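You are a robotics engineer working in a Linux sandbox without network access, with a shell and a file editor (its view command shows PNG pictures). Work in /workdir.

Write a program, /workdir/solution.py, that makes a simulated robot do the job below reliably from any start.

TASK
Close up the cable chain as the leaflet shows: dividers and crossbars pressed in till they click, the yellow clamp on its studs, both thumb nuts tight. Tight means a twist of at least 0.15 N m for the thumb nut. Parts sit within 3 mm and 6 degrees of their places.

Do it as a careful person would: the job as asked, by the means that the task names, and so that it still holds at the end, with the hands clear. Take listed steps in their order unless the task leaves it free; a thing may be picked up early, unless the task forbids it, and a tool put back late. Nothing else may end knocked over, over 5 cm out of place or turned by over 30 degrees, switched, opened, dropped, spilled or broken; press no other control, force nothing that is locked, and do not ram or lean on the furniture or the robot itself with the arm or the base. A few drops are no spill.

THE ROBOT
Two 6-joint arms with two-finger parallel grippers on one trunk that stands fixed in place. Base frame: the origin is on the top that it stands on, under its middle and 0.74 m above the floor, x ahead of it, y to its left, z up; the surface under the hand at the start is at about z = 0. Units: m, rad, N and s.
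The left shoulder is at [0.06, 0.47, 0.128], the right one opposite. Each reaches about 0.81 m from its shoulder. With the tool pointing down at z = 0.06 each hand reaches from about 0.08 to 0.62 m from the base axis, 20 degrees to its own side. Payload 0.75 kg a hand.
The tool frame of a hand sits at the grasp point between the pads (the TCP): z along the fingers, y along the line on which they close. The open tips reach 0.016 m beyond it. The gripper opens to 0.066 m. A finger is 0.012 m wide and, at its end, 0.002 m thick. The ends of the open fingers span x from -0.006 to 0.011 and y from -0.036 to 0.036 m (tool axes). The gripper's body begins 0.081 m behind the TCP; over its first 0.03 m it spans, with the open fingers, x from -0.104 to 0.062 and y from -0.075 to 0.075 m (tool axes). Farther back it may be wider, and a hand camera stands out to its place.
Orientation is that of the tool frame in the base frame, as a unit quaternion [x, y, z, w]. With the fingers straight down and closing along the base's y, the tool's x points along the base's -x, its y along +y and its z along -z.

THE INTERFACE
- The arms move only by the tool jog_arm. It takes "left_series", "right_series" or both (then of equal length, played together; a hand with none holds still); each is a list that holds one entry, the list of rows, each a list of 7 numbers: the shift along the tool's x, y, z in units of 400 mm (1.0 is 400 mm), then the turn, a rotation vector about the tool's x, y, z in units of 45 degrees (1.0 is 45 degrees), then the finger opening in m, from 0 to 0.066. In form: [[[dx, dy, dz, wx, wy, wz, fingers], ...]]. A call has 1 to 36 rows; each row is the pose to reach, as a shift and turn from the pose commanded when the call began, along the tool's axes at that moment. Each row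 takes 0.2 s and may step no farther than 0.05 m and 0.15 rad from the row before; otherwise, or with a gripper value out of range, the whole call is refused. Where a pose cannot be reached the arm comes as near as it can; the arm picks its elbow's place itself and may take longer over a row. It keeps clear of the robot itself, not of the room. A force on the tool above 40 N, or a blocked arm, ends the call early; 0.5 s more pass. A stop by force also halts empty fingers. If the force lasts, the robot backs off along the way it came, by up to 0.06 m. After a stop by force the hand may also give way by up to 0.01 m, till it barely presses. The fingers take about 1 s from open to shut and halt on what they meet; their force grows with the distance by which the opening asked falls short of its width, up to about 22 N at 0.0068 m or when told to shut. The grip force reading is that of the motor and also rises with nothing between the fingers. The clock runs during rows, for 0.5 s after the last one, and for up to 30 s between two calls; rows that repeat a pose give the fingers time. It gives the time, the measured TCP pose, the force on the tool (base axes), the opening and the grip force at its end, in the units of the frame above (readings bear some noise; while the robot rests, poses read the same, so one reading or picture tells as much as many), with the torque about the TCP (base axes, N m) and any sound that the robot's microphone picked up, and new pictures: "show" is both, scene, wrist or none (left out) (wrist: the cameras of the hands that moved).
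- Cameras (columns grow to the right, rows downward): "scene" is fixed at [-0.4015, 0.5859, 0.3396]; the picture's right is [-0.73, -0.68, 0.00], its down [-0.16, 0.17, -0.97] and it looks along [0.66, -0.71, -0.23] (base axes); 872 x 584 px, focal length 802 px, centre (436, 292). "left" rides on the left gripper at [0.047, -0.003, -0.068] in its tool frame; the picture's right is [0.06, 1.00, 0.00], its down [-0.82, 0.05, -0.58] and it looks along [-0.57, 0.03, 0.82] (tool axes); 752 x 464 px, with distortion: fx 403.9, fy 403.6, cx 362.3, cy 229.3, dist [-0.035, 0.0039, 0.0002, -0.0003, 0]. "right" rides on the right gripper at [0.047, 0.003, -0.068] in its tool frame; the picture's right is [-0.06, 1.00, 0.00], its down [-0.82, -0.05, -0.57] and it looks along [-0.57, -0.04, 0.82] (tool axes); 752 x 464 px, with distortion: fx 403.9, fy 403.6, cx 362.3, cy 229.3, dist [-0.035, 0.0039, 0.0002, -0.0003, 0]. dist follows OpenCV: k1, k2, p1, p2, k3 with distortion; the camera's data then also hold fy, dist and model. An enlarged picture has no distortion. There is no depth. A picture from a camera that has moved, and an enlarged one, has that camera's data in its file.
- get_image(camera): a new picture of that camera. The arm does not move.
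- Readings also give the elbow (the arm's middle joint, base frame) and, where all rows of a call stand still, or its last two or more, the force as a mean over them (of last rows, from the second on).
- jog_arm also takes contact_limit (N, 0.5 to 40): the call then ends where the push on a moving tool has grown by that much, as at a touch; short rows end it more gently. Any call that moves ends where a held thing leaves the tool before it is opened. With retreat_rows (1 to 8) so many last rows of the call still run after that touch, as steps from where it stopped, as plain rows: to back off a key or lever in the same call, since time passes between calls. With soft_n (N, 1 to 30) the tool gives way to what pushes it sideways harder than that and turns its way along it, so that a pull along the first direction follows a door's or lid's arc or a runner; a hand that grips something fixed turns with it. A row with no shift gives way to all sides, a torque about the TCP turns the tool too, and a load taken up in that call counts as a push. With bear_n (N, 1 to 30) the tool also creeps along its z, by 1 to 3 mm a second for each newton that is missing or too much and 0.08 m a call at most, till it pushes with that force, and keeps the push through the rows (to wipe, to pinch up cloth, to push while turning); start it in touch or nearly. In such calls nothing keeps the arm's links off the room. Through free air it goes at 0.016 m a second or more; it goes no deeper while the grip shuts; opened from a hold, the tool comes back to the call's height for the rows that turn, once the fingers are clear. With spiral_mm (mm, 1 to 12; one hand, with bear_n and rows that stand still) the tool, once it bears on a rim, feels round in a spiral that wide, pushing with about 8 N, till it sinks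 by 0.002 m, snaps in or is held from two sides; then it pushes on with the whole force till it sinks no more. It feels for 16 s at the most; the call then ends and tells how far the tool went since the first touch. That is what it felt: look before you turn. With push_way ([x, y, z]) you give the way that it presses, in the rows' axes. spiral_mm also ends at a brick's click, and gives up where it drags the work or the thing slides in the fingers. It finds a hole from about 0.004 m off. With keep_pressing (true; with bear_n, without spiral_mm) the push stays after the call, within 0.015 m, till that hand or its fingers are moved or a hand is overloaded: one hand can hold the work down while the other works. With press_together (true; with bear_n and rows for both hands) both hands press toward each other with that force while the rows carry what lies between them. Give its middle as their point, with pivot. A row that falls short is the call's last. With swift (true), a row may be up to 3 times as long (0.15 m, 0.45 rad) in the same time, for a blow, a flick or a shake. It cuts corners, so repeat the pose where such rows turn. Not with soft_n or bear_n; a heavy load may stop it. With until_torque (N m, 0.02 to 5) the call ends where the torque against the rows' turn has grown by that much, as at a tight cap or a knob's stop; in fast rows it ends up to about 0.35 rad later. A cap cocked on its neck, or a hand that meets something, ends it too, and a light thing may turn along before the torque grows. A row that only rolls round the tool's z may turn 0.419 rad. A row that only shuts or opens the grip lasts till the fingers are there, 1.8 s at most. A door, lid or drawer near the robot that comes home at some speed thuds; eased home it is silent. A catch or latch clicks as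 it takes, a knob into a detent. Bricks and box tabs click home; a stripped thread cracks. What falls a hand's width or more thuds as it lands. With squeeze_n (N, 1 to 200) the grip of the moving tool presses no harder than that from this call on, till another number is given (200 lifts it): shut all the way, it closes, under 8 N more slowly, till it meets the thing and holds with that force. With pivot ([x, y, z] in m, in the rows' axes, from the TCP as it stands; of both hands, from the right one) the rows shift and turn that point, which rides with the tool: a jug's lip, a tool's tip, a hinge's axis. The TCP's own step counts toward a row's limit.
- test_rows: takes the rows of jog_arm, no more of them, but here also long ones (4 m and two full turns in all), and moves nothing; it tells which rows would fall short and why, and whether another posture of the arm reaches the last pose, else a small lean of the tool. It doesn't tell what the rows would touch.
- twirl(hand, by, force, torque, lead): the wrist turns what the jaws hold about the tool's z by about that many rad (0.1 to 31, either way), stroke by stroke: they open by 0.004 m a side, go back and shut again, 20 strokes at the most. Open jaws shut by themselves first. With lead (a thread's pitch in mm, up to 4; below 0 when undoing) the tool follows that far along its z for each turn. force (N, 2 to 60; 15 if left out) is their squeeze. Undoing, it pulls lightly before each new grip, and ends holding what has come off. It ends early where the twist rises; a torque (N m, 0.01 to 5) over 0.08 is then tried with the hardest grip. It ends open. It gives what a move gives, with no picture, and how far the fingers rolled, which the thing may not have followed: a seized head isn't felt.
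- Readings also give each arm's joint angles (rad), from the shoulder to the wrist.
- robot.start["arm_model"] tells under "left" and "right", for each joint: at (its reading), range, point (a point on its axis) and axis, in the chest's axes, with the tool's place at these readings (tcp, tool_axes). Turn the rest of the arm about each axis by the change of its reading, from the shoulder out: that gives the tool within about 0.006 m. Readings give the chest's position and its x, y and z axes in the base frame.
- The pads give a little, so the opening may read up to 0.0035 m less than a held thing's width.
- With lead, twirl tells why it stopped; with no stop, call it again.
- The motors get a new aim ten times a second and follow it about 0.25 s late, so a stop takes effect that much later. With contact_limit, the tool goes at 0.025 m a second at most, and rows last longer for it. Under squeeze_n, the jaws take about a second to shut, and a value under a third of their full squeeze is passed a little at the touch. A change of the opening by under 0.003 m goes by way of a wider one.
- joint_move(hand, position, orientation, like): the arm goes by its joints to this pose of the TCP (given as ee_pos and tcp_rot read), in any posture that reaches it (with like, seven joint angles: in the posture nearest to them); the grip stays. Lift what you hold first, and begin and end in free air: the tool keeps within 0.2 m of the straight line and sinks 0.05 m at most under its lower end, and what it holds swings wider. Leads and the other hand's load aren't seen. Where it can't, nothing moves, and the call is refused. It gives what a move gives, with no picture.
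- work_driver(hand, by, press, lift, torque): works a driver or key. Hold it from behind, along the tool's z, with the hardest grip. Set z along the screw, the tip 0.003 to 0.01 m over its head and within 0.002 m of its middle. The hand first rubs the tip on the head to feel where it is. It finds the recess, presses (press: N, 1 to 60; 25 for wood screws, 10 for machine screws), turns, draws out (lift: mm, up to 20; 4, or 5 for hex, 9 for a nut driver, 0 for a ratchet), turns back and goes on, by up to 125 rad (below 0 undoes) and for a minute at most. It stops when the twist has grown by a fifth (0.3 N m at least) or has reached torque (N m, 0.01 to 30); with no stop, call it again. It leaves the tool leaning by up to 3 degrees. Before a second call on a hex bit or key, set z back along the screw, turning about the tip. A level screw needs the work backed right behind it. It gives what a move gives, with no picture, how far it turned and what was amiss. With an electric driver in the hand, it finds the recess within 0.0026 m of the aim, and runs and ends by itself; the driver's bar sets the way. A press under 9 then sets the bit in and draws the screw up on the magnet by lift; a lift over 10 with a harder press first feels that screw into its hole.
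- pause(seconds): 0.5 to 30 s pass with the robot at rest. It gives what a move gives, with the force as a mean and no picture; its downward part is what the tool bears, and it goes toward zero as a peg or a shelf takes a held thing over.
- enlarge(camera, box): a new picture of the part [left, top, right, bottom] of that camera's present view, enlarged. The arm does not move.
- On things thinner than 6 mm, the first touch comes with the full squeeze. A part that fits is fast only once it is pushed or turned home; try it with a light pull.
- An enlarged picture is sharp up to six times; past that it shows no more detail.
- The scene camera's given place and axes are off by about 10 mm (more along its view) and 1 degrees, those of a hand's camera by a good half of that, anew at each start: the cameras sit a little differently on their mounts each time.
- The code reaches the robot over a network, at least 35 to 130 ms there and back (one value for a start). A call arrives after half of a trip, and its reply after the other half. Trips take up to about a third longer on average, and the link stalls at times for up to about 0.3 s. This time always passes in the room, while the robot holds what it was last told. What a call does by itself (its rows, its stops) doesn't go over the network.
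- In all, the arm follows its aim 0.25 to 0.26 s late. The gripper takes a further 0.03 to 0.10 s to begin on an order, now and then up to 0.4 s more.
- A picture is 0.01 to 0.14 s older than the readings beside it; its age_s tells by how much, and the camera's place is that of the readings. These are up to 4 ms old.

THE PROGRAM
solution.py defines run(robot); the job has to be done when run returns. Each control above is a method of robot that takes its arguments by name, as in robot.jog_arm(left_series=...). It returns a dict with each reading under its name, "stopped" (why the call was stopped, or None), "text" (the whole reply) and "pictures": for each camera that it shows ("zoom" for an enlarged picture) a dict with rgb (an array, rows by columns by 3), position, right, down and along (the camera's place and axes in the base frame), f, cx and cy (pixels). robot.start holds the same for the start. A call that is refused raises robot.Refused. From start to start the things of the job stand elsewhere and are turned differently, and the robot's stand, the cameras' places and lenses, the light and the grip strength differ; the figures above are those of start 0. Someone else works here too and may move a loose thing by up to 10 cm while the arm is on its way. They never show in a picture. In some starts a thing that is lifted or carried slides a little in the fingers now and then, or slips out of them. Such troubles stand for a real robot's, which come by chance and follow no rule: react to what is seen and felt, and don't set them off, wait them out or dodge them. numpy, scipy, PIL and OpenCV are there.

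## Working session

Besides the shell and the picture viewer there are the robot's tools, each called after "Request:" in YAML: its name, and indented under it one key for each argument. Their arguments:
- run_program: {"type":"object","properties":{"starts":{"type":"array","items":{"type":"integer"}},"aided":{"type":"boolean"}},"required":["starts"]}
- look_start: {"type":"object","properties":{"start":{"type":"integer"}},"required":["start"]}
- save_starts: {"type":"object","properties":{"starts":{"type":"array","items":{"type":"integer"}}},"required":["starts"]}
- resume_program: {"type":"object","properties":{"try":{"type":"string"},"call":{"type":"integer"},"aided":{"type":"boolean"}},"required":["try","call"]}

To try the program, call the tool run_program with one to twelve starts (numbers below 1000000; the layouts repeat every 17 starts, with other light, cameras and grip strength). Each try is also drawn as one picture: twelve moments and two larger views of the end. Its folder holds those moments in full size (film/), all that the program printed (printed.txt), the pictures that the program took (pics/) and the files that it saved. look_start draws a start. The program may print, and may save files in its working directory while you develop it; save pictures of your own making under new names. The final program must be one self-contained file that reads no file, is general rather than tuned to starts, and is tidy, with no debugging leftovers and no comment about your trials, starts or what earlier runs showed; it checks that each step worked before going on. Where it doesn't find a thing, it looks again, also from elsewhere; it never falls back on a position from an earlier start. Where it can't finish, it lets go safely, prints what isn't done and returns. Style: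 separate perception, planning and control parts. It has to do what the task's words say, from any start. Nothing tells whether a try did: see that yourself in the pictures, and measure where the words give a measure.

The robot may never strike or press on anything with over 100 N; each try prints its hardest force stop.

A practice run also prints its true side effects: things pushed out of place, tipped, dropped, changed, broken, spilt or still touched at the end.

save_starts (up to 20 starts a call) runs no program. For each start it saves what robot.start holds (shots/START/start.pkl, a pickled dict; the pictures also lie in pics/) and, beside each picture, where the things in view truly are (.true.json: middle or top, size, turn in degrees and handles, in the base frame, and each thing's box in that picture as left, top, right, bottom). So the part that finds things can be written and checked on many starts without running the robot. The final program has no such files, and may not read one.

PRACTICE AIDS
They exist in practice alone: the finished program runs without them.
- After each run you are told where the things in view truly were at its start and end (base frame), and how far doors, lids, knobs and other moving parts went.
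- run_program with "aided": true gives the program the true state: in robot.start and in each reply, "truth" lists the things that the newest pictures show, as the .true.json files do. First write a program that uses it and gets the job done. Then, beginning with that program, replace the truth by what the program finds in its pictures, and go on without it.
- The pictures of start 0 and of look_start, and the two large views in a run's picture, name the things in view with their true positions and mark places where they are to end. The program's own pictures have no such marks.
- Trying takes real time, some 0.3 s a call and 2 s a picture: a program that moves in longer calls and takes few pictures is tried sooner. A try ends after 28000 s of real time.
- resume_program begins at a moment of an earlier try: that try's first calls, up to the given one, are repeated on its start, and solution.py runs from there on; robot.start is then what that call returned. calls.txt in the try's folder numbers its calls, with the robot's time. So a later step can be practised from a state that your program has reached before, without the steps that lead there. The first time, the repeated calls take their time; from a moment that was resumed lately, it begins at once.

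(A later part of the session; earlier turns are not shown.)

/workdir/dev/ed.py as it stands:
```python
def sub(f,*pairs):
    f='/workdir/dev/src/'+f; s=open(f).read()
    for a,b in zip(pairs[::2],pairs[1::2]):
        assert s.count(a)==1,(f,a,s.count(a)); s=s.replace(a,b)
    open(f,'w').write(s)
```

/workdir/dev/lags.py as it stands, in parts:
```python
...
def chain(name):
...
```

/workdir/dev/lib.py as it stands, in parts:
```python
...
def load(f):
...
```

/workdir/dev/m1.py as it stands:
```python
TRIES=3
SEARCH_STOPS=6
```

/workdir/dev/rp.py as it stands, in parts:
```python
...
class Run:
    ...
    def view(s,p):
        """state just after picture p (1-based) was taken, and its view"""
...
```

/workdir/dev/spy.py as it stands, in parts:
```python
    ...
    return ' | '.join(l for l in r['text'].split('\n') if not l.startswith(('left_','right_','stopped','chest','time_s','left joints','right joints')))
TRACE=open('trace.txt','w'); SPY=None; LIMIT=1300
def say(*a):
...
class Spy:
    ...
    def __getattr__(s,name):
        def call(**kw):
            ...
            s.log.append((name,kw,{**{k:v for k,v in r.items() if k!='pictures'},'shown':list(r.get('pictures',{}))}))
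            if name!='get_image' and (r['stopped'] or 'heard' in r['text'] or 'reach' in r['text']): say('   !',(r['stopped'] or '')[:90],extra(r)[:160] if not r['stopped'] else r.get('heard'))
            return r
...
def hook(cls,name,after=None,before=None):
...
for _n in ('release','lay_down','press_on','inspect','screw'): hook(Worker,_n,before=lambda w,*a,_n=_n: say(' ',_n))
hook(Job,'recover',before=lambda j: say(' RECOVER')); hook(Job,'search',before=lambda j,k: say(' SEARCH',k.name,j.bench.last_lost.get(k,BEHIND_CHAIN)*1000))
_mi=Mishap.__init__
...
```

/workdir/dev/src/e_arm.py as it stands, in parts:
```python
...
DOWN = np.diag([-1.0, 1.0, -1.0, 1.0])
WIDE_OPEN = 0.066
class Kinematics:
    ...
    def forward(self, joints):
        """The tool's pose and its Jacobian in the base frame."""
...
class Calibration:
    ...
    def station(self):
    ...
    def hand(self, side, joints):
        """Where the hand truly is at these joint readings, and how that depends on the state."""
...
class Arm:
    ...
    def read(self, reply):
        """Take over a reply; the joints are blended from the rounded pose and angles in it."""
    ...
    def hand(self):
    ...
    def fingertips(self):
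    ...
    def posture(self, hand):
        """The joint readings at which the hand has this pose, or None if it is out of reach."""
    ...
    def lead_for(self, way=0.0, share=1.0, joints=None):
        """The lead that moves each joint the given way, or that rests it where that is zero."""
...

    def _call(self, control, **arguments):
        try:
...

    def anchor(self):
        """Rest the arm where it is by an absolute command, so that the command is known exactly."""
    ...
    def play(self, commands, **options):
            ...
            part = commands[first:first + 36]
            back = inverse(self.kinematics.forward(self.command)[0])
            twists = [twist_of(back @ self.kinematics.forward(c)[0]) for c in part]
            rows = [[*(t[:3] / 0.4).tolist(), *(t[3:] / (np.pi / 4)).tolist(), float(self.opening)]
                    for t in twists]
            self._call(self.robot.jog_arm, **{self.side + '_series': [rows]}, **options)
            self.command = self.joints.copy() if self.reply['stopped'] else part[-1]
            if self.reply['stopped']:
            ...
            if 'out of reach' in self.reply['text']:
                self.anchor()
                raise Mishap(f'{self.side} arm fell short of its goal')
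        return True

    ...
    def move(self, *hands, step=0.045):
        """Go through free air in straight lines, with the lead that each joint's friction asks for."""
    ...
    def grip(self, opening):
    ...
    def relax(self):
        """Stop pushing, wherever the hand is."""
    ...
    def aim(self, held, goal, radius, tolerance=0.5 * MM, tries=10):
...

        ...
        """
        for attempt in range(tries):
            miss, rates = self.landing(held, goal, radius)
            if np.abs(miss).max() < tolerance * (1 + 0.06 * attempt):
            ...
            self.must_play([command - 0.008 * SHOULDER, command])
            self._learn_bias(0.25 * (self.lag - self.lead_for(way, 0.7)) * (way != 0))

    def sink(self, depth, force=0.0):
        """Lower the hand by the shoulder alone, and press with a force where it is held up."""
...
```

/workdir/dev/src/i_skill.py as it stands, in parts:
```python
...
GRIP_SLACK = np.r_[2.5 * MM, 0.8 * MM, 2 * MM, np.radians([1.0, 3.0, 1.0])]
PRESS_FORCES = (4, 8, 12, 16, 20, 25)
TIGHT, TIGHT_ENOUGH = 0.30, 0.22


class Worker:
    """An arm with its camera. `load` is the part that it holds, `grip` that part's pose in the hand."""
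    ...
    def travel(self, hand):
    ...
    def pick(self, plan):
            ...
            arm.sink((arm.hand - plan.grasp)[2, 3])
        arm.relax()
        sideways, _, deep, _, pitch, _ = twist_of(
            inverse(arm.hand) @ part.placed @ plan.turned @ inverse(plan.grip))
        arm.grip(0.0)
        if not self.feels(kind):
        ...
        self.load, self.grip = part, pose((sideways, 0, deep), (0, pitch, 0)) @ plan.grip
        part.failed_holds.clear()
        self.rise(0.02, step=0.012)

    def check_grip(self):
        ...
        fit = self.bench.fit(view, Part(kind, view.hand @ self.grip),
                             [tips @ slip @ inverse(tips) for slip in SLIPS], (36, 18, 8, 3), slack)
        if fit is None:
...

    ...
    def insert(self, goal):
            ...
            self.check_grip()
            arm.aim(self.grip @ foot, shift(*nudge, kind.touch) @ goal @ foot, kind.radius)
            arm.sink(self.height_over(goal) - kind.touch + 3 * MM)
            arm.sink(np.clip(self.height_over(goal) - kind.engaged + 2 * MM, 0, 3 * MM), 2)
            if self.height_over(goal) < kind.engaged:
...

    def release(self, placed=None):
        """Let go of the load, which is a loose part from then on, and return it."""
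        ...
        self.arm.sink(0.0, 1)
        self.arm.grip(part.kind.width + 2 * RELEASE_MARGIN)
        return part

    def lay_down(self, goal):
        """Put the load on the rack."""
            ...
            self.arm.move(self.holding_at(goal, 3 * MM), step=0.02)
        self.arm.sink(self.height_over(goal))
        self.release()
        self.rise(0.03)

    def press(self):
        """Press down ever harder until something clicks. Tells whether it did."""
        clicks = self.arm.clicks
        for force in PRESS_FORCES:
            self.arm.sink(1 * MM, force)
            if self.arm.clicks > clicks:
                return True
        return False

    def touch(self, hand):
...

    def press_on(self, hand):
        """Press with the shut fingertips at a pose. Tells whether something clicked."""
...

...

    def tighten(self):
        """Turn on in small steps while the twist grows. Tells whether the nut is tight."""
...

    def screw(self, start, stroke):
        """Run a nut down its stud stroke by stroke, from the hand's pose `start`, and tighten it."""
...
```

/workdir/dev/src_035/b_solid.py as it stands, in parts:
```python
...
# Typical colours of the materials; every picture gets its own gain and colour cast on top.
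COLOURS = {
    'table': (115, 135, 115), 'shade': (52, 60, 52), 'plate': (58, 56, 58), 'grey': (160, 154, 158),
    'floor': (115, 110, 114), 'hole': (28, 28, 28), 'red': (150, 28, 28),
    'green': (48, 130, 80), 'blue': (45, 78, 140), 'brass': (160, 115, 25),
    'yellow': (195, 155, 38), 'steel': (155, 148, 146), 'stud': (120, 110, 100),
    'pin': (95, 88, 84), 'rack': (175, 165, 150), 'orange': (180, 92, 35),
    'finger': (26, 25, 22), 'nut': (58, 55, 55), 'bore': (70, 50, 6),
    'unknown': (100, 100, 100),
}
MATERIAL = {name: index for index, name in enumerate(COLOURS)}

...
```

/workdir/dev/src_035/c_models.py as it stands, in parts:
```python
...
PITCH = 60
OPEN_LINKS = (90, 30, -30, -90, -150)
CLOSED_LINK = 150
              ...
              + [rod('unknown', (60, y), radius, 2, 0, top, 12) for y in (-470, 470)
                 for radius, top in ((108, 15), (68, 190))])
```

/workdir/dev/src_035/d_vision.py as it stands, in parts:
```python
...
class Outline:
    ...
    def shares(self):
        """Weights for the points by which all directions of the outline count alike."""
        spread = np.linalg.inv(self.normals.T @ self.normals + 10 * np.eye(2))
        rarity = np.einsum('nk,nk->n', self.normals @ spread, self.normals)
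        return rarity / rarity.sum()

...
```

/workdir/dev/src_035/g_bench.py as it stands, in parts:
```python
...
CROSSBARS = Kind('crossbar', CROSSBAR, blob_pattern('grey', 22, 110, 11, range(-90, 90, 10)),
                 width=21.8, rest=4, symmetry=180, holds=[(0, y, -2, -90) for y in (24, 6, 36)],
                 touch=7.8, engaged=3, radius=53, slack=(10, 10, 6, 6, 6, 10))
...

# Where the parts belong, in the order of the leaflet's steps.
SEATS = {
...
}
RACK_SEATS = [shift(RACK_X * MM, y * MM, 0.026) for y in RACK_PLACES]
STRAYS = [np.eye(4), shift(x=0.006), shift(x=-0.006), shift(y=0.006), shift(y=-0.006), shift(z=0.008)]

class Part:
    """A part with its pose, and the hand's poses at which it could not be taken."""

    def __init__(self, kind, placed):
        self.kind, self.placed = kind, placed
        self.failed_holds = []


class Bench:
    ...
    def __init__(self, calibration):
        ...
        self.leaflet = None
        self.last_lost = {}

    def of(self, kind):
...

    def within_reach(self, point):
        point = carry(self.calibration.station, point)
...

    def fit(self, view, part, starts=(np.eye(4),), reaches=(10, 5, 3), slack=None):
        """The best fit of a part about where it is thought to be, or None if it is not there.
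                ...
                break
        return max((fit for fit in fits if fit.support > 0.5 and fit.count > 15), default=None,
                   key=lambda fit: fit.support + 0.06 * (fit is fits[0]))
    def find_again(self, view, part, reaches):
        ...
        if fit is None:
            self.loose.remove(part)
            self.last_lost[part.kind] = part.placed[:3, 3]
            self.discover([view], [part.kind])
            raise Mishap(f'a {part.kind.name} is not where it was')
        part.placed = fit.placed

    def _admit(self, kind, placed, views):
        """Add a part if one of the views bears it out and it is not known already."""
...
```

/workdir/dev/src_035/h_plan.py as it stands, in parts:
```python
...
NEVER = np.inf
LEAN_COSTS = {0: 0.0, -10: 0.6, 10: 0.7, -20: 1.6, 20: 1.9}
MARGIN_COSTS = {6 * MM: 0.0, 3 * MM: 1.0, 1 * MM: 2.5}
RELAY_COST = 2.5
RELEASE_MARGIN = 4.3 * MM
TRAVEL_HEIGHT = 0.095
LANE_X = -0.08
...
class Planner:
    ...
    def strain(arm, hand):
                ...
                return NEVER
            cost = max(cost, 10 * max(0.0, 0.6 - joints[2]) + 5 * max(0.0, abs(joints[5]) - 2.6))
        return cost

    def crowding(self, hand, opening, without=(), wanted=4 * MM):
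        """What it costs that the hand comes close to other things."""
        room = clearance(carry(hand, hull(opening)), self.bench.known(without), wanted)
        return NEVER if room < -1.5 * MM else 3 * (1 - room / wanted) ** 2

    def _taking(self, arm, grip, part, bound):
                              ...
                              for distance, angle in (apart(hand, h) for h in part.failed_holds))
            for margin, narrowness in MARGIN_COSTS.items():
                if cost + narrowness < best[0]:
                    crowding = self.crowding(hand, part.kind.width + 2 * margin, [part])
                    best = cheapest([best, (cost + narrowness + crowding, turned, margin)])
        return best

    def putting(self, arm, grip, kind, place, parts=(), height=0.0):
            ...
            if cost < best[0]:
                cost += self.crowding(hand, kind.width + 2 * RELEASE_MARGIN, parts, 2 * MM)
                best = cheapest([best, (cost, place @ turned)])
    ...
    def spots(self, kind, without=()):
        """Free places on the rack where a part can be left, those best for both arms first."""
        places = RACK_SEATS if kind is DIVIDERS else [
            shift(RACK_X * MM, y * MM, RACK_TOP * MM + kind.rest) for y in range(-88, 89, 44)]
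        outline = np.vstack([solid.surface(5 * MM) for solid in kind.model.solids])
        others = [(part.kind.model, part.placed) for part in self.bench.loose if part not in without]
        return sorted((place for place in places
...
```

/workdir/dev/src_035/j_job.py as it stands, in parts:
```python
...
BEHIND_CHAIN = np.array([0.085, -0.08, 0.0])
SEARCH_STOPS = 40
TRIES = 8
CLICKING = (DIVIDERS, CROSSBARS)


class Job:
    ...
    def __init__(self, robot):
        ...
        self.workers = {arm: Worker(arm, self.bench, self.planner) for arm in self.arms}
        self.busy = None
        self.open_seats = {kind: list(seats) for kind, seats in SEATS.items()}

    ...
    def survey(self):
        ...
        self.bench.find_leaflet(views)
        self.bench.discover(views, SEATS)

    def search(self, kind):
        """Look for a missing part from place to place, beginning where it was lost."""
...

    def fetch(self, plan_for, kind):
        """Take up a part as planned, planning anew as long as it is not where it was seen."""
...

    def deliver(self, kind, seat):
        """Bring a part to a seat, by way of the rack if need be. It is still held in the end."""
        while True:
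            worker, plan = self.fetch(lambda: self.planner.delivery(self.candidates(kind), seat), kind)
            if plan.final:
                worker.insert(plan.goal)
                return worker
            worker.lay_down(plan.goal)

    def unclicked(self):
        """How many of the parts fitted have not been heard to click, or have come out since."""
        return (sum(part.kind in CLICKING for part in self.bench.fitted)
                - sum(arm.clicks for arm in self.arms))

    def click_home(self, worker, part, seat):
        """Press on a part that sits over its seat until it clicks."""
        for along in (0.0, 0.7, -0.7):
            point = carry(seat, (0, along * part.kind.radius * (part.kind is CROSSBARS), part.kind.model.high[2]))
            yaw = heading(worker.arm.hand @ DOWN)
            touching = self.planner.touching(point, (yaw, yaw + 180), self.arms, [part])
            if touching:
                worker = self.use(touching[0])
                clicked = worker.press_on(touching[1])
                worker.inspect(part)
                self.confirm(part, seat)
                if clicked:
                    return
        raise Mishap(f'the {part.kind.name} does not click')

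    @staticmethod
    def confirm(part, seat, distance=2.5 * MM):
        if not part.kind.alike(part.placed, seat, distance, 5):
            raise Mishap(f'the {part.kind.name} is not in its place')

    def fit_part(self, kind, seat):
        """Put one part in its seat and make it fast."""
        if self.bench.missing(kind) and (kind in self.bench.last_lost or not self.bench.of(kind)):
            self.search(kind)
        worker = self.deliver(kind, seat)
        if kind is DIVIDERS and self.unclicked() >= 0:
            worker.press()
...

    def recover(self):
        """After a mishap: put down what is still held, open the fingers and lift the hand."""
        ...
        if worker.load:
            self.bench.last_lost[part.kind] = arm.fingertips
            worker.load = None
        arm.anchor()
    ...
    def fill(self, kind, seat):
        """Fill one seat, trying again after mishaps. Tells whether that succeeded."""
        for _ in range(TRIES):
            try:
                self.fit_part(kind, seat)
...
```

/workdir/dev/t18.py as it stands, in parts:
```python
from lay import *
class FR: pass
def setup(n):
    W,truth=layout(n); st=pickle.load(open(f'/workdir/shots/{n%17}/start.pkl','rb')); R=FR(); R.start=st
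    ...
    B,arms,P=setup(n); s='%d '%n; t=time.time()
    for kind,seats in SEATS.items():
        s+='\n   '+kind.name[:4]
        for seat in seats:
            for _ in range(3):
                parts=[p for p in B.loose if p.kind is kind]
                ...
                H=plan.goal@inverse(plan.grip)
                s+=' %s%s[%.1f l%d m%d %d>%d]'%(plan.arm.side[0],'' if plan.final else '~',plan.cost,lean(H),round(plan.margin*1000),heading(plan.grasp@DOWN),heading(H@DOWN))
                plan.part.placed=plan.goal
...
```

```bash
cd /workdir/dev; cat > _e.py <<'EOF'
from ed import sub
s=open('src/b_solid.py').read(); a=s.index("COLOURS = {"); b=s.index("MATERIAL = ")
s=s[:a]+'''COLOURS = {
    'table': (115, 135, 115), 'shade': (56, 64, 55), 'plate': (66, 66, 62), 'grey': (171, 175, 167),
    'floor': (111, 111, 105), 'hole': (30, 32, 29), 'red': (140, 42, 39),
    'green': (66, 150, 98), 'blue': (56, 94, 152), 'brass': (192, 158, 57),
    'yellow': (194, 181, 57), 'steel': (135, 133, 121), 'stud': (118, 118, 107),
    'pin': (96, 96, 87), 'rack': (202, 197, 173), 'orange': (174, 105, 48),
    'finger': (30, 30, 26), 'nut': (70, 70, 66), 'bore': (77, 63, 15),
    'unknown': (100, 100, 100),
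}
'''+s[b:]
open('src/b_solid.py','w').write(s)
EOF
python3 _e.py; cat > t36.py <<'EOF'
from rp import *
for name in sys.argv[1:]:
    R=Run(name); B=R.job.bench; s=name
    for p in range(42,min(len(R.snaps),76)):
        w,v=R.view(p); oth=[(w.load.kind.model,v.hand@w.grip)] if w.load else []
        if not B.loose and not w.load: continue
        part=Part(w.load.kind,v.hand@w.grip) if w.load else min(B.loose,key=lambda q:np.linalg.norm(q.placed[:3,3]-carry(v.hand,FINGERTIP)))
        if part.kind is not CROSSBARS or np.linalg.norm(part.placed[:3,3]-carry(v.hand,FINGERTIP))>.12: continue
        B.sight(v,oth); f=B.fit(v,part,reaches=(16,6,3))
        if not f or f.support<.72: s+=' %d%s:%.2f'%(p,'h' if w.load else '',f.support if f else 0)
    print(s)
EOF
(python3 t36.py 035_start154 035_start155 035_start158 035_start160 > /tmp/o1 &  python3 t36.py 035_start161 035_start162 035_start165 035_start166 > /tmp/o2; wait); cat /tmp/o1 /tmp/o2
```

```text
035_start154 63h:0.63 64:0.72 67h:0.63 68h:0.66
035_start155 60h:0.71 61:0.54 62:0.57 70:0.57 71:0.55 72:0.54 73:0.61 74h:0.00
035_start158 43:0.00 68:0.68 69h:0.59 70h:0.71
035_start160 56h:0.71 61h:0.66 62:0.53 63:0.61 69h:0.70 70:0.53 71:0.00 72:0.00
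035_start161 45h:0.67 57h:0.71 67h:0.70
035_start162 46h:0.66 61h:0.72 66h:0.57 67:0.58 68:0.66
035_start165 60h:0.70 65h:0.52 66:0.00 67:0.62
035_start166 59:0.00 62h:0.55 63h:0.63 64h:0.62 65h:0.64 69h:0.69 70:0.00 71:0.00 72:0.00
```

```bash
cd /workdir/dev; python3 t32.py 035_start155:74 035_start166:62 035_start158:69 035_start162:66 035_start155:71 035_start166:59
```

```text
035_start155:74 [  -1.44 -148.88   82.63   -0.17    0.28   90.15] (array([   8.17, -149.  ,   75.06,   -0.92,   -1.22,   89.99]), np.float64(0.9238165743958351), np.int64(239))
035_start166:62 [ -0.56 -89.89  84.7   -0.09   0.85  89.92] (array([ -1.37, -90.13,  85.89,   0.85,  -0.52,  89.57]), np.float64(0.5612634282835758), np.int64(131))
035_start158:69 [  1.72 -26.89  79.14   0.57  -0.16  90.37] (array([  2.17, -27.23,  79.16,   0.74,  -0.12,  89.8 ]), np.float64(0.6381597072536518), np.int64(163))
035_start162:66 [-151.37  -39.63   26.97    0.58    0.62    0.03] (array([-151.29,  -39.5 ,   26.97,    0.86,   -0.51,    0.22]), np.float64(0.5757712957949009), np.int64(234))
035_start155:71 [-149.59   44.86   14.8     0.35    1.      0.08] (array([-150.47,   34.11,   23.19,    1.54,   -1.28,   -0.27]), np.float64(0.7546827271898968), np.int64(225))
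035_start166:59 [168.95 192.66  16.22  -0.22   3.54  -4.33] (array([175.26, 192.86,   3.16,  -0.66,  -0.16,  -4.17]), np.float64(0.9738935740274469), np.int64(221))
```

View /tmp/m.png

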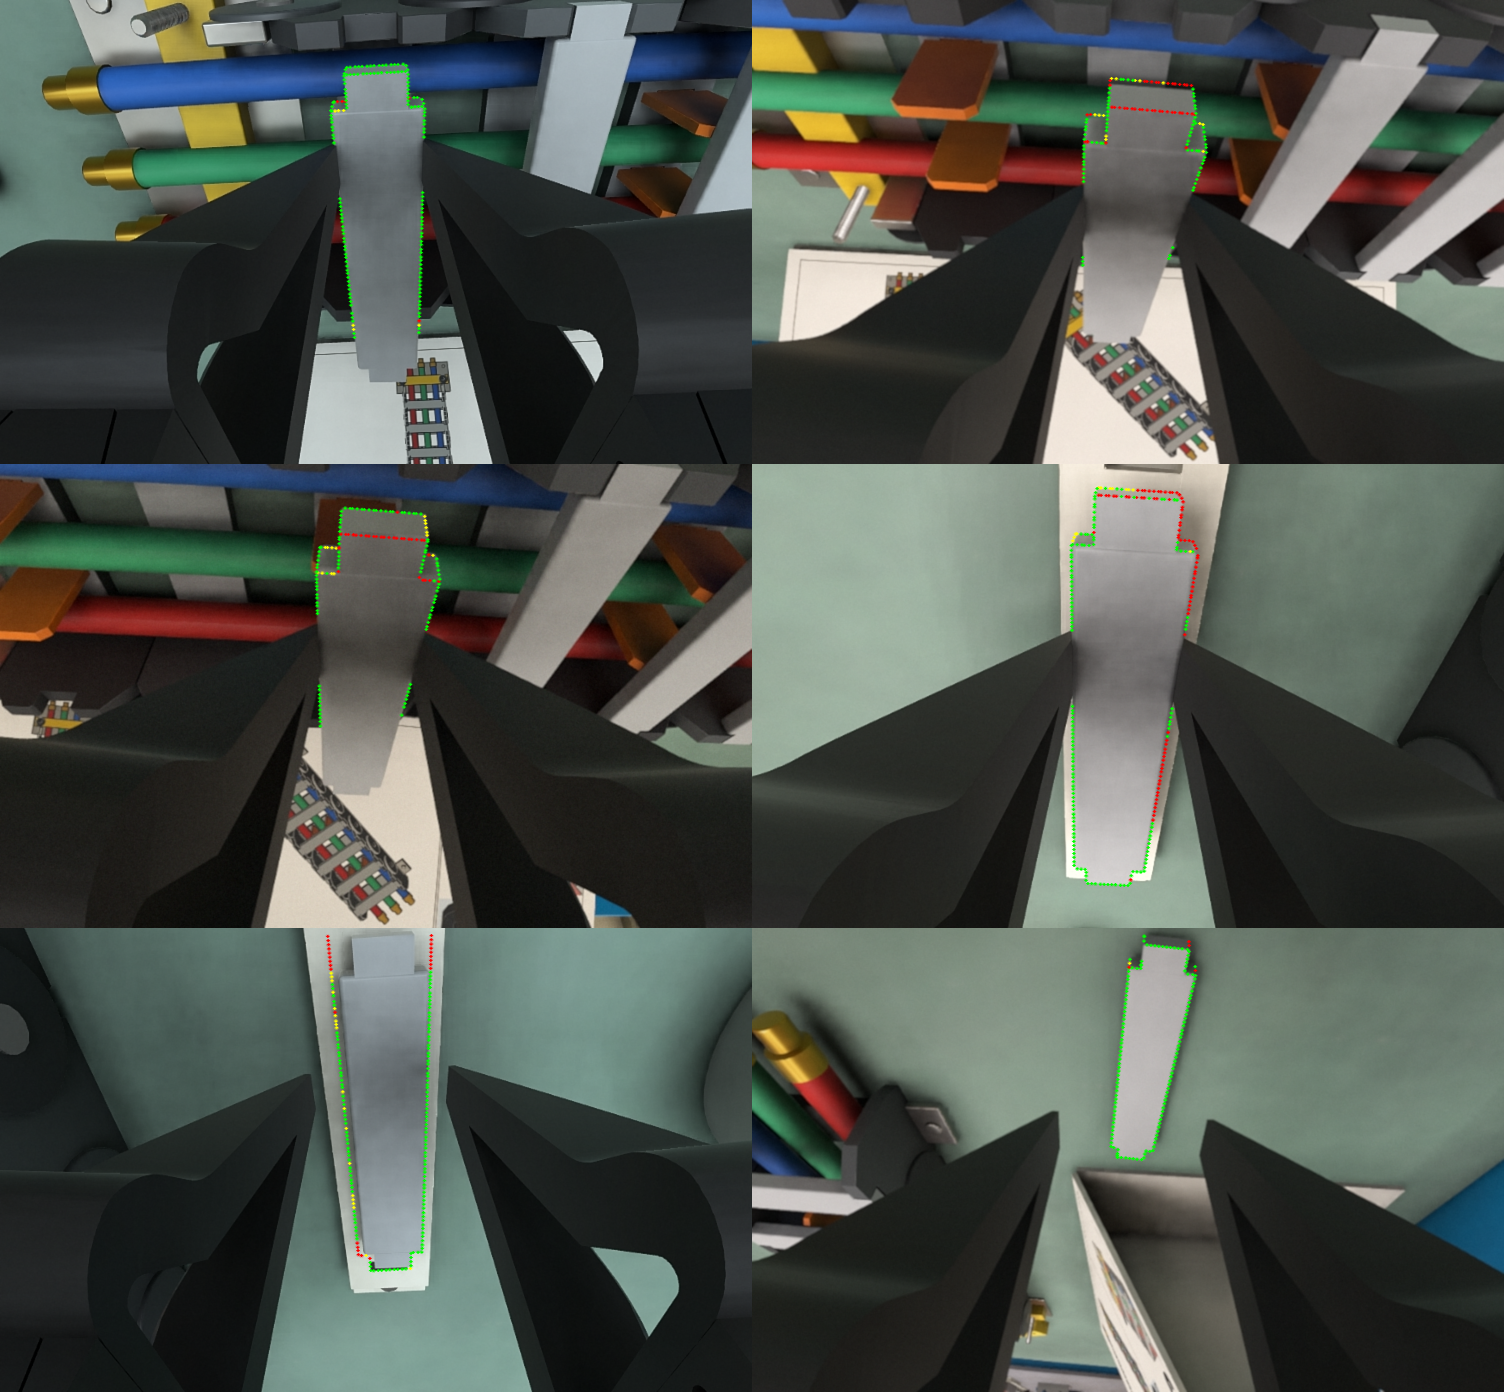

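```bash
cd /workdir/dev; cat > _e.py <<'EOF'
from ed import sub
def between(f,a,b,new):
    p='src/'+f; s=open(p).read(); i=s.index(a); j=s.index(b,i) if b else len(s); open(p,'w').write(s[:i]+new+s[j:])
sub('d_vision.py','''        """Weights for the points by which all directions of the outline count alike."""''',
'''        """Weights by which all directions of the outline count alike, and creases less."""''',
'''        return rarity / rarity.sum()''','''        rarity[self.crease] *= 0.3
        return rarity / rarity.sum()''')
sub('c_models.py','((108, 15), (68, 190))','((108, 15), (56, 170))')
sub('e_arm.py','''    def _call(self, control''','''    def _series(self, commands):
        """Joint commands as the rows that the robot takes."""
        back = inverse(self.kinematics.forward(self.command)[0])
        twists = [twist_of(back @ self.kinematics.forward(c)[0]) for c in commands]
        return {self.side + '_series': [[
            [*(t[:3] / 0.4).tolist(), *(t[3:] / (np.pi / 4)).tolist(), float(self.opening)]
            for t in twists]]}

    def meets_itself(self, hand):
        """Whether the robot would refuse a pose, or one a little beyond, to keep clear of itself."""
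        inward = unit((self.shoulder - hand[:3, 3]) * (1, 1, 0))
        joints = self.posture(shift(*(4 * MM * inward - (0, 0, 4 * MM))) @ hand)
        if joints is None or joints[2] < 2.35:
            return False
        rows = np.linspace(self.command, joints, 4)[1:]
        return 'row 3:' in self.robot.test_rows(**self._series(rows))['text']

    def _call(self, control''',
'''            back = inverse(self.kinematics.forward(self.command)[0])
            twists = [twist_of(back @ self.kinematics.forward(c)[0]) for c in part]
            rows = [[*(t[:3] / 0.4).tolist(), *(t[3:] / (np.pi / 4)).tolist(), float(self.opening)]
                    for t in twists]
            self._call(self.robot.jog_arm, **{self.side + '_series': [rows]}, **options)
''','''            self._call(self.robot.jog_arm, **self._series(part), **options)
''',
'''                self.anchor()
                raise Mishap(f'{self.side} arm fell short of its goal')
''','''                self.anchor()
''',
'''        for attempt in range(tries):
            miss, rates''','''        bias = self.bias
        for attempt in range(tries):
            miss, rates''',
'''(self.lag - self.lead_for(way, 0.7)) * (way != 0))
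''','''(self.lag - self.lead_for(way, 0.7)) * (way != 0))
        self.bias = bias
''')
sub('g_bench.py','''    """A part with its pose, and the hand's poses at which it could not be taken."""''',
'''    """A part with its pose, and the hand's poses at which it could not be taken.

    A part is `stuck` if it sits in the mouth of a seat but pressing has not brought it home.
    """''','''        self.failed_holds = []
''','''        self.failed_holds, self.stuck = [], False
''',
"STRAYS = ","LEVELS = (0.0, 0.011, 0.024, 0.054)    # table, rack, hoses and chain walls\nSTRAYS = ",
"        self.last_lost = {}\n","        self.last_lost, self.unsought = {}, set()\n",
'''    def within_reach(''','''    def lose(self, part, place):
        """Note that a part has gone missing about a place."""
        if part in self.loose:
            self.loose.remove(part)
        self.last_lost[part.kind] = place
        self.unsought.add(part.kind)

    def within_reach(''',
'''            self.loose.remove(part)
            self.last_lost[part.kind] = part.placed[:3, 3]
            self.discover([view], [part.kind])
''','''            self.lose(part, part.placed[:3, 3])
            self.discover([view], part.kind, LEVELS)
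''',
"fit.support > 0.5 and fit.count > 15","fit.support > least and fit.count > 15",
"reaches=(10, 5, 3), slack=None):","reaches=(10, 5, 3), slack=None, least=0.5):")
between('g_bench.py','    def _admit',None,'''    def _sighted(self, kind, placed, views):
        """The surest fit of such a part among some views, with its view, or None."""
        fits = [(fit, view) for view in views if (fit := self.fit(view, Part(kind, placed)))]
        return min(fits, key=lambda pair: np.trace(pair[0].doubt[:3, :3]) / pair[0].support ** 4,
                   default=None)

    def _is_new(self, kind, placed, view):
        """Whether a sighting is neither a fitted part nor in line with a known loose one."""
        place = placed[:3, 3]
        line = unit(place - inverse(view.ground)[:3, 3])
        offsets = [np.cross(part.placed[:3, 3] - place, line) for part in self.of(kind)]
        offsets += [part.placed[:3, 3] - place for part in self.fitted if part.kind is kind]
        return all(np.linalg.norm(offset) > 0.016 for offset in offsets)

    def find_dividers(self, views):
        """Add the dividers that stand in the rack or in the chain."""
        for placed in RACK_SEATS + SEATS[DIVIDERS] * (DIVIDERS in self.last_lost):
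            if sighted := self._sighted(DIVIDERS, placed, views):
                seen = sighted[0].placed
                if all(apart(part.placed, seen)[0] > 0.016 for part in self.loose + self.fitted):
                    upright = DIVIDERS.alike(seen, placed, 4 * MM, 8)
                    self.loose.append(Part(DIVIDERS, placed if upright else seen))

    def discover(self, views, kind, levels=(0.0,)):
        """Add new parts of a kind that the views show lying on the table or at other levels."""
        if kind.pattern is None:
            return self.find_dividers(views[-1::-3])
        tones, sightings = [Tones(view, self.known()) for view in views], []
        for level in levels:
            charts = np.array([each.chart(*kind.pattern.tones, kind.pattern.height + level)
                               for each in tones])
            merged = dict.fromkeys(kind.pattern.tones, np.clip(charts.sum(0), -1, 1))
            for _, placed in kind.pattern.search(merged, 0.55):
                if self.within_reach(placed[:3, 3]):
                    near = np.linalg.norm(CHART - placed[:2, 3], axis=-1) < kind.radius + 0.01
                    shown = np.maximum(charts[:, near], 0).sum(1)
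                    sightings.append(self._sighted(
                        kind, shift(z=kind.rest + level) @ placed,
                        [views[k] for k in np.argsort(-shown)[:3] if shown[k] > 0]))
        for fit, view in sorted(filter(None, sightings), key=lambda pair: -pair[0].support):
            if self._is_new(kind, fit.placed, view):
                self.loose.append(Part(kind, fit.placed))
''')
sub('c_models.py','OPEN_LINKS = (90, 30, -30, -90, -150)','OPEN_LINKS = (-150, -90, -30, 30, 90)')
sub('h_plan.py',"RELEASE_MARGIN = 4.3 * MM\n","RELEASE_MARGINS = (9 * MM, 6.5 * MM, 4.3 * MM)\n",
"kind.width + 2 * RELEASE_MARGIN, parts","kind.width + 2 * RELEASE_MARGINS[-1], parts",
'''5 * max(0.0, abs(joints[5]) - 2.6))''','''5 * max(0.0, abs(joints[5]) - 2.6)
                       + 3 * max(0.0, joints[2] - 2.45))''',
'''        room = clearance(carry(hand, hull(opening)), self.bench.known(without), wanted)
        return NEVER if room < -1.5 * MM else 3 * (1 - room / wanted) ** 2
''','''        points = carry(hand, hull(opening))
        room = clearance(points, self.bench.known(without), wanted)
        return NEVER if min(room, points[:, 2].min()) < -1.5 * MM else 3 * (1 - room / wanted) ** 2

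    def release_opening(self, hand, part):
        """The widest opening that there is room for when a part is let go of."""
        openings = [part.kind.width + 2 * margin for margin in RELEASE_MARGINS]
        return min(openings, key=lambda opening: self.crowding(hand, opening, [part], 1.5 * MM))
''',
'''            for margin, narrowness in MARGIN_COSTS.items():
                if cost + narrowness < best[0]:
                    crowding = self.crowding(hand, part.kind.width + 2 * margin, [part])
                    best = cheapest([best, (cost + narrowness + crowding, turned, margin)])
        return best
''','''            option = best
            for margin, narrowness in MARGIN_COSTS.items():
                if cost + narrowness < option[0]:
                    crowding = self.crowding(hand, part.kind.width + 2 * margin, [part])
                    option = cheapest([option, (cost + narrowness + crowding, turned, margin)])
            if option is not best and not arm.meets_itself(hand):
                best = option
        return best
''',
'''        places = RACK_SEATS if kind is DIVIDERS else [
            shift(RACK_X * MM, y * MM, RACK_TOP * MM + kind.rest) for y in range(-88, 89, 44)]
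''','''        places = RACK_SEATS if kind is DIVIDERS else [
            shift(RACK_X * MM, y * MM, RACK_TOP * MM + kind.rest) @ turn(z=90 * (kind is CROSSBARS))
            for y in range(-88, 89, 44)]
''')
sub('i_skill.py',"PRESS_FORCES = (4, 8, 12, 16, 20, 25)","PRESS_FORCES = (6, 10, 14, 18, 22, 27)",
"TIGHT, TIGHT_ENOUGH = 0.30, 0.22\n","""TIGHT, TIGHT_ENOUGH = 0.30, 0.22
THREAD_PITCH = 1 * MM
LOWEST_TIPS = 0.042    # turning any lower, the fingers would meet the chain's end bracket
""",
"        part.failed_holds.clear()\n","        part.failed_holds, part.stuck = [], False\n",
'''        arm.relax()
        sideways''','''        arm.relax()
        if apart(arm.hand, plan.grasp)[0] > 6 * MM:
            raise Mishap(f'the fingers do not get around the {kind.name}')
        sideways''',
"(36, 18, 8, 3), slack)","(36, 18, 8, 3), slack,\n                             least=0.42)",
'''            arm.aim(self.grip @ foot, shift(*nudge, kind.touch) @ goal @ foot, kind.radius)
''','''            if self.height_over(goal) < kind.touch + 1 * MM:
                self.rise(kind.touch + 4 * MM - self.height_over(goal))
            arm.aim(self.grip @ foot, shift(*nudge, kind.touch) @ goal @ foot, kind.radius)
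''',
"kind.engaged + 2 * MM, 0, 3 * MM), 2)","kind.engaged + 2 * MM, 0, 3 * MM), 3)")
between('i_skill.py','    def release(','    def lay_down','''    def withdraw(self, part):
        """Lift the fingers clear of a part."""
        top = carry(part.placed, part.kind.model.corners)[:, 2].max()
        self.rise(max(top + 8 * MM - self.arm.fingertips[2], 0.01), step=0.012)

    def release(self):
        """Let go of the load, which is a loose part from then on, and return it."""
        part, self.load = self.load, None
        part.placed = self.arm.hand @ self.grip
        self.bench.loose.append(part)
        self.arm.relax()
        self.arm.grip(self.planner.release_opening(self.arm.hand, part))
        self.withdraw(part)
        return part

''')
sub('i_skill.py','''        self.arm.sink(self.height_over(goal))
        self.release()
        self.rise(0.03)
''','''        self.arm.sink(self.height_over(goal), 1)
        self.release()
''',
'''    def press(self):
        """Press down ever harder until something clicks. Tells whether it did."""
        clicks = self.arm.clicks
        for force in PRESS_FORCES:
            self.arm.sink(1 * MM, force)
            if self.arm.clicks > clicks:
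                return True
        return False
''','''    def press(self, forces=PRESS_FORCES):
        """Press down ever harder until something clicks."""
        clicks = self.arm.clicks
        for force in forces:
            if self.arm.clicks <= clicks:
                self.arm.sink(1 * MM, force)
''')
between('i_skill.py','    def press_on(','    def tighten','''    def press_on(self, hand, part):
        """Press on a part with the shut fingertips at a pose."""
        clicks = self.arm.clicks
        self.touch(hand)
        if self.arm.clicks == clicks:
            self.press(PRESS_FORCES if part.kind in CLICKING else (4,))
        self.withdraw(part)

    def inspect(self, part):
        """Step back from a part just worked on, and see where it is."""
        arm = self.arm
        raised = shift(z=max(WALL_TOP * MM + 0.02 - arm.fingertips[2], 0.005)) @ arm.hand
        back = 0.035 if part.kind is CROSSBARS and arm.gap < MM else 0.006
        arm.opening = max(arm.opening, 0.04)
        arm.move(self.planner.drawn_in(arm, raised),
                 self.planner.viewpoint(arm, shift(z=0.008) @ raised, back), step=0.025)
        self.bench.find_again(self.look(), part, (16, 6, 3))

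    def centre(self, start, height):
        """Bring the open fingers back around a nut at a height where they have strayed."""
        arm, tips = self.arm, shift(z=FINGERTIP[2])
        height = max(height + 1.5 * MM, LOWEST_TIPS + 2.5 * MM)
        hand = shift(z=height - (start @ tips)[2, 3]) @ start
        for _ in range(3):
            miss = (arm.hand @ tips - hand @ tips)[:3, 3]
            if np.linalg.norm(miss[:2]) < 2 * MM and LOWEST_TIPS - height < miss[2] < 2.5 * MM:
                return
            if miss[2] < 2 * MM:
                arm.move(shift(z=3.5 * MM) @ hand, step=0.02)
            arm.aim(tips, hand @ tips, 0.003, tolerance=0.7 * MM)
            arm.sink((arm.hand - hand)[2, 3])

''')
between('i_skill.py','    def screw(',None,'''    def screw(self, nut, start, stroke):
        """Run a nut down its stud stroke by stroke, from the hand's pose `start`, and tighten it."""
        arm, wide = self.arm, NUTS.width + 2 * RELEASE_MARGINS[0]
        arm.opening = wide
        self.travel(shift(z=0.03) @ start)
        self.bench.find_again(self.look(), nut, (16, 6, 3))
        arm.move(shift(z=8 * MM) @ start, step=0.02)
        turned, stiff = 0.0, False
        while turned < 70:
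            self.centre(start, nut.placed[2, 3] - THREAD_PITCH * turned / (2 * np.pi))
            first = arm.joints[5]
            arm.grip(0.0)
            if not self.feels(NUTS):
                raise Mishap('the nut is not between the fingers')
            tight = stiff and self.tighten()
            stiff = not stiff and not arm.roll(stroke, pace=0.3, until_torque=0.15)
            if stiff or tight:
                arm.relax()
            arm.grip(wide)
            if tight:
                return self.withdraw(nut)
            turned += max(arm.joints[5] - first, 1.0)
            if not arm.roll(first - arm.joints[5]):
                raise Mishap('the fingers catch on something beside the nut')
        raise Mishap('the nut does not get tight')
''')
sub('g_bench.py',"# Where the parts belong","CLICKING = (DIVIDERS, CROSSBARS)\n\n# Where the parts belong")
sub('j_job.py',"CLICKING = (DIVIDERS, CROSSBARS)\n","",
"        self.bench.discover(views, SEATS)\n","        for kind in SEATS:\n            self.bench.discover(views, kind)\n")
between('j_job.py','    def search(','    def fetch','''    def search(self, kind, stops):
        """Look for a missing part from place to place, beginning where it was lost."""
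        near = self.bench.last_lost.get(kind, BEHIND_CHAIN) * (1, 1, 0)
        grid = sorted(carry(inverse(self.calibration.station), SEARCH_GRID),
                      key=lambda point: np.linalg.norm(point - near))
        missing = self.bench.missing(kind)
        self.bench.unsought.discard(kind)
        for point, yaw in list(itertools.product([near, *grid], (180, 45)))[:stops]:
            if lookout := self.planner.lookout(point, yaw):
                worker = self.use(lookout[0])
                worker.arm.opening = WIDE_OPEN
                worker.travel(lookout[1])
                self.bench.discover([worker.look()], kind, LEVELS)
                if self.bench.missing(kind) < missing:
                    return

    def take_stock(self, kind):
        """Look for a part that has just gone missing, and everywhere if no other one is left."""
        if not self.bench.of(kind):
            self.search(kind, SEARCH_STOPS)
        elif kind in self.bench.unsought and self.bench.missing(kind) > 0:
            self.search(kind, 4)
        if not self.bench.of(kind):
            raise Mishap(f'a {kind.name} was not found')

''')
between('j_job.py','    def deliver(','    def recover','''    def deliver(self, kind, seat):
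        """Bring a part into the mouth of a seat, by way of the rack if need be."""
        for _ in range(4):
            worker, plan = self.fetch(lambda: self.planner.delivery(self.candidates(kind), seat), kind)
            if plan.final:
                worker.insert(plan.goal)
                if kind is DIVIDERS and not self.has_clicked():
                    worker.press()
                part = worker.release()
                if kind is CLAMPS:
                    part.placed = seat
                if kind is not NUTS and not self.has_clicked():
                    worker.inspect(part)
                return part
            worker.lay_down(plan.goal)
        raise Mishap(f'the {kind.name} cannot be brought to its place')

    def clicks(self):
        return sum(arm.clicks for arm in self.arms)

    def has_clicked(self):
        """Whether a part has snapped in, and stayed in, since the work on this seat began."""
        return self.clicks() > self.clicks_before

    @staticmethod
    def in_mouth(part, seat):
        """Whether a part needs nothing more than to be pressed or screwed home."""
        lowered = shift(z=-np.clip((part.placed - seat)[2, 3], 0, part.kind.engaged)) @ part.placed
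        return not part.stuck and part.kind.alike(lowered, seat, 3 * MM, 8)

    def is_home(self, part, seat):
        if part.kind in CLICKING:
            return self.has_clicked()
        return part.kind.alike(part.placed, seat, 2.5 * MM, 4)

    def press_home(self, part, seat):
        """Press on a part in the mouth of its seat, in the middle and then toward its ends."""
        kind = part.kind
        for along in (0.0, 0.7, -0.7):
            if self.is_home(part, seat):
                return
            if not self.in_mouth(part, seat):
                raise Mishap(f'the {kind.name} is not in its place')
            point = carry(seat, (0, along * kind.radius * (kind is not DIVIDERS), kind.model.high[2]))
            point[2] += max(0.0, (part.placed - seat)[2, 3])
            yaw = heading(seat) + kind.holds[0][3]
            if touching := self.planner.touching(point, (yaw, yaw + 180), self.arms, [part]):
                worker = self.use(touching[0])
                worker.press_on(touching[1], part)
                if not self.has_clicked():
                    worker.inspect(part)
        if not self.is_home(part, seat):
            part.stuck = True
            raise Mishap(f'the {kind.name} does not go home')

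    def screw_home(self, nut, seat):
        arm, start, stroke = self.planner.strokes(seat[:3, 3] + (0, 0, 4 * MM))
        worker = self.use(arm)
        worker.screw(nut, start, stroke)
        nut.placed = seat
        worker.inspect(nut)
        if not self.is_home(nut, seat):
            raise Mishap('the nut is not down on the clamp')

    def fit_part(self, kind, seat):
        """Put one part in its seat and make it fast."""
        self.take_stock(kind)
        begun = [part for part in self.bench.of(kind) if self.in_mouth(part, seat)]
        part = begun[0] if begun else self.deliver(kind, seat)
        (self.screw_home if kind is NUTS else self.press_home)(part, seat)
        part.placed = seat
        self.bench.loose.remove(part)
        self.bench.fitted.append(part)

''')
sub('j_job.py',"        self.busy = None\n        self.open","        self.busy, self.clicks_before = None, 0\n        self.open",
"            self.bench.last_lost[part.kind] = arm.fingertips\n","            self.bench.lose(part, arm.fingertips)\n",
"2 * RELEASE_MARGIN)","2 * RELEASE_MARGINS[-1])",
'''        for _ in range(TRIES):
''','''        self.clicks_before = self.clicks()
        for _ in range(TRIES):
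''',"SEARCH_STOPS = 40","SEARCH_STOPS = 80")
EOF
python3 _e.py; sed -i "s/before=lambda j,k: say(' SEARCH'/before=lambda j,k,n: say(' SEARCH'/; s/if name!='get_image' and (/if name not in('get_image','test_rows') and (/" spy.py
cat >> spy.py <<'EOF'
hook(Arm,'move',lambda a,r,*h,**k: say('    move',a.side[0],'off',(a.hand-h[-1])[:3,3]*1000,'bias',(a.bias*1000).round()))
hook(Arm,'meets_itself',lambda a,r,h: r and say('    self-collision',h[:3,3]*1000))
EOF
cat > _e.py <<'EOF'
s=open('t18.py').read()
s=s.replace("class FR: pass","class FR: pass\nArm.meets_itself=lambda a,h:(q:=a.posture(h)) is not None and (q[2]>2.6 or q[2]>2.5 and clearance(carry(a.calibration.station@h,BODY),[(ROBOT,np.eye(4))],.1)<.025)")
s=s.replace("for kind,seats in SEATS.items():","for kind,seats in SEATS.items():\n        if kind is DIVIDERS:\n            for p,q in zip(B.of(kind),seats): p.placed=q; B.loose.remove(p); B.fitted.append(p)\n            continue")
s=s.replace("s+='\\n   '+kind.name[:4]","s+=' |'").replace("' %s%s[%.1f l%d m%d %d>%d]'%(plan.arm.side[0],'' if plan.final else '~',plan.cost,lean(H),round(plan.margin*1000),heading(plan.grasp@DOWN),heading(H@DOWN))","' %s%s%.1f%s%s'%(plan.arm.side[0],'' if plan.final else '~',plan.cost,'/l%d'%lean(H) if lean(H) else '','/m%d'%round(plan.margin*1000) if plan.margin<.005 else '')")
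open('t18.py','w').write(s)
EOF
python3 _e.py; (python3 t18.py 0 1 2 3 4 5 6 7 8 > /tmp/o1 &  python3 t18.py 9 10 11 12 13 14 15 16 > /tmp/o2; wait); cat /tmp/o1 /tmp/o2
```

```text
0  | l~3.9 r1.1 l~3.9 r1.1 l1.6/l-10 l0.4 l0.5 | r0.7 | r0.4 (r 180 270) NONE (r 165 270) t 86.5
1  | l~4.0 r1.1 l2.1/l-20 l0.5 l0.5 l2.8/l20 | r0.9 | r0.1 (r 180 270) r0.1 (r -165 119) t 15.6
2  | l~4.0 r1.1 l~3.9 r1.1 l0.5 l0.6 l1.4/l10 | r0.7 | r0.1 (r -165 270) r0.1 (r 180 270) t 16.7
3  | l~4.0 r1.1 l~3.9 r1.0 l1.1/l-10 l0.4 l1.4/l-10 | r0.3 | r0.2 (r 180 270) NONE (r -165 119) t 16.1
4  | l~4.0 r1.1 l2.2/l-20 l0.5 l0.4 l3.7/l20 | NONE | r0.1 (r 180 270) r0.3 (r 180 270) t 27.2
5  | l~3.9 r1.1 l~3.9 r1.1 l3.3/l-20 l0.4 l0.4 | r0.3 | r0.3 (r 180 270) r0.4 (r -165 119) t 19.5
6  | l~4.0 r1.1 l~4.0 r1.0 l1.0 l2.0/l-20 l2.7/l20 | r0.4 | r0.1 (r 180 270) r0.5 (r -165 119) t 17.1
7  | l~3.9 r1.1 l~3.9 r1.1 l1.7/l-10 l0.4 l2.4/l10 | r2.7/l20 | r0.1 (r 180 270) r0.1 (r 165 270) t 16.7
8  | l1.2/l-10 l0.6 l0.5 l1.3/l-10 l2.4/l10 | r0.4 | r0.2 (r -165 270) l~3.3 r0.2 (r 180 270) t 23.5
9  | l~4.0 r1.1 l1.1/l-10 l0.5 l0.5 l1.6/l10 | r0.4 | r0.1 (r 180 270) r0.2 (r -165 119) t 11.9
10  | l~4.0 r1.1 l~3.9 r1.1 l~3.9 r1.0 l0.9 l1.0/l-10 | r1.3/l10 | r0.1 (r 180 270) r1.5/l-10 (r 165 270) t 32.2
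11  | l~4.0 r1.1 l~3.9 r1.1 l3.4/l-20 l0.5 l0.8 | r0.4 | r0.1 (r 180 270) r0.2 (r 165 270) t 23.1
12  | l~4.0 r1.1 l1.2/l-10 l0.6 l1.3/l10 l2.7/l-20 | r1.5/l-10 | r0.3 (r -165 270) r2.5/l-20 (r -149 119) t 28.9
13  | l~4.0 r1.1 l2.1/l-20 l0.5 l0.5 l0.8 | r0.3 | r0.1 (r 180 270) r0.8 (r 180 270) t 14.4
14  | l~3.9 r1.1 l~3.9 r1.1 l~3.8 r1.0 l2.0/l-20 l0.4 | r1.2 | r0.2 (r 165 270) r0.3 (r 165 270) t 21.5
15  | l~3.9 r1.1 l~3.9 r1.1 l1.0 l0.4 l1.0/l-10 | r0.4 | r0.2 (r 180 270) r0.2 (r -165 119) t 18.8
16  | l1.9/l-10 l0.6 l0.9 l3.6/l20 NONE | r0.4 | r0.2 (r -165 270) r0.2 (r 180 270) t 20.5
```

```bash
cd /workdir/dev; cat > t37.py <<'EOF'
from t18 import *
B,arms,P=setup(16); a=arms[0]
part=[p for p in B.of(CROSSBARS) if abs(p.placed[0,3]+.107)<.003][0]; B.loose=[part]
T=pickle.load(open('/workdir/runs/036_start16/tests.pkl','rb'))
for c,g in grips_of(CROSSBARS):
    for t in turns_of(CROSSBARS):
        h=part.placed@t@inverse(g); q=a.posture(h); H=B.calibration.station@h
        if q is None: print('none'); continue
        print('%.1f'%c,carry(H,FINGERTIP)*1000,'yaw %d lean %d'%(heading(H@DOWN),lean(H)),'q',q,'strain %.1f'%P.strain(a,h),'crowd %.1f'%P.crowding(h,.034,[part]),'clear %.0f'%(1000*clearance(carry(H,BODY),[(ROBOT,np.eye(4))],.1)),a.meets_itself(h)) if q[2]<2.62 else 0
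EOF
python3 t37.py
```

```text
1.6 [198. 384.  10.] yaw 90 lean -20 q [ 0.85 -0.18  2.57 -0.27  1.03  2.59] strain 0.4 crowd 0.0 clear 8 True
2.4 [198. 372.  10.] yaw 90 lean -10 q [ 0.77 -0.27  2.62 -0.16  0.92  2.44] strain 0.5 crowd 0.0 clear 5 True
2.5 [198. 402.  10.] yaw 90 lean -20 q [ 0.79 -0.22  2.62 -0.29  1.02  2.54] strain 0.5 crowd 0.0 clear 5 True
3.4 [198. 372.  10.] yaw 90 lean -20 q [ 0.89 -0.15  2.54 -0.25  1.04  2.62] strain 0.4 crowd 0.0 clear 11 True
```

```bash
cd /workdir/dev; cat > _e.py <<'EOF'
from ed import sub
sub('g_bench.py',"for y in (24, 6, 36)]","for y in (24, 6, 40, -40)]")
sub('h_plan.py',"-20: 1.6, 20: 1.9}","-20: 1.6, 20: 1.9, -30: 4.0, 30: 4.0}")
EOF
python3 _e.py; python3 t18.py 16; printf 'TRIES=4\nSEARCH_STOPS=12\n' > m1.py; sed -i 's/LIMIT=1300/LIMIT=1400/' spy.py; python3 build.py spy.py m1.py
```

```text
16  | l1.9/l-10 l0.6 l0.9 l3.6/l20 l5.2/l10 | r0.4 | r0.2 (r -165 270) r0.2 (r 180 270) t 6.6
built 2122
```

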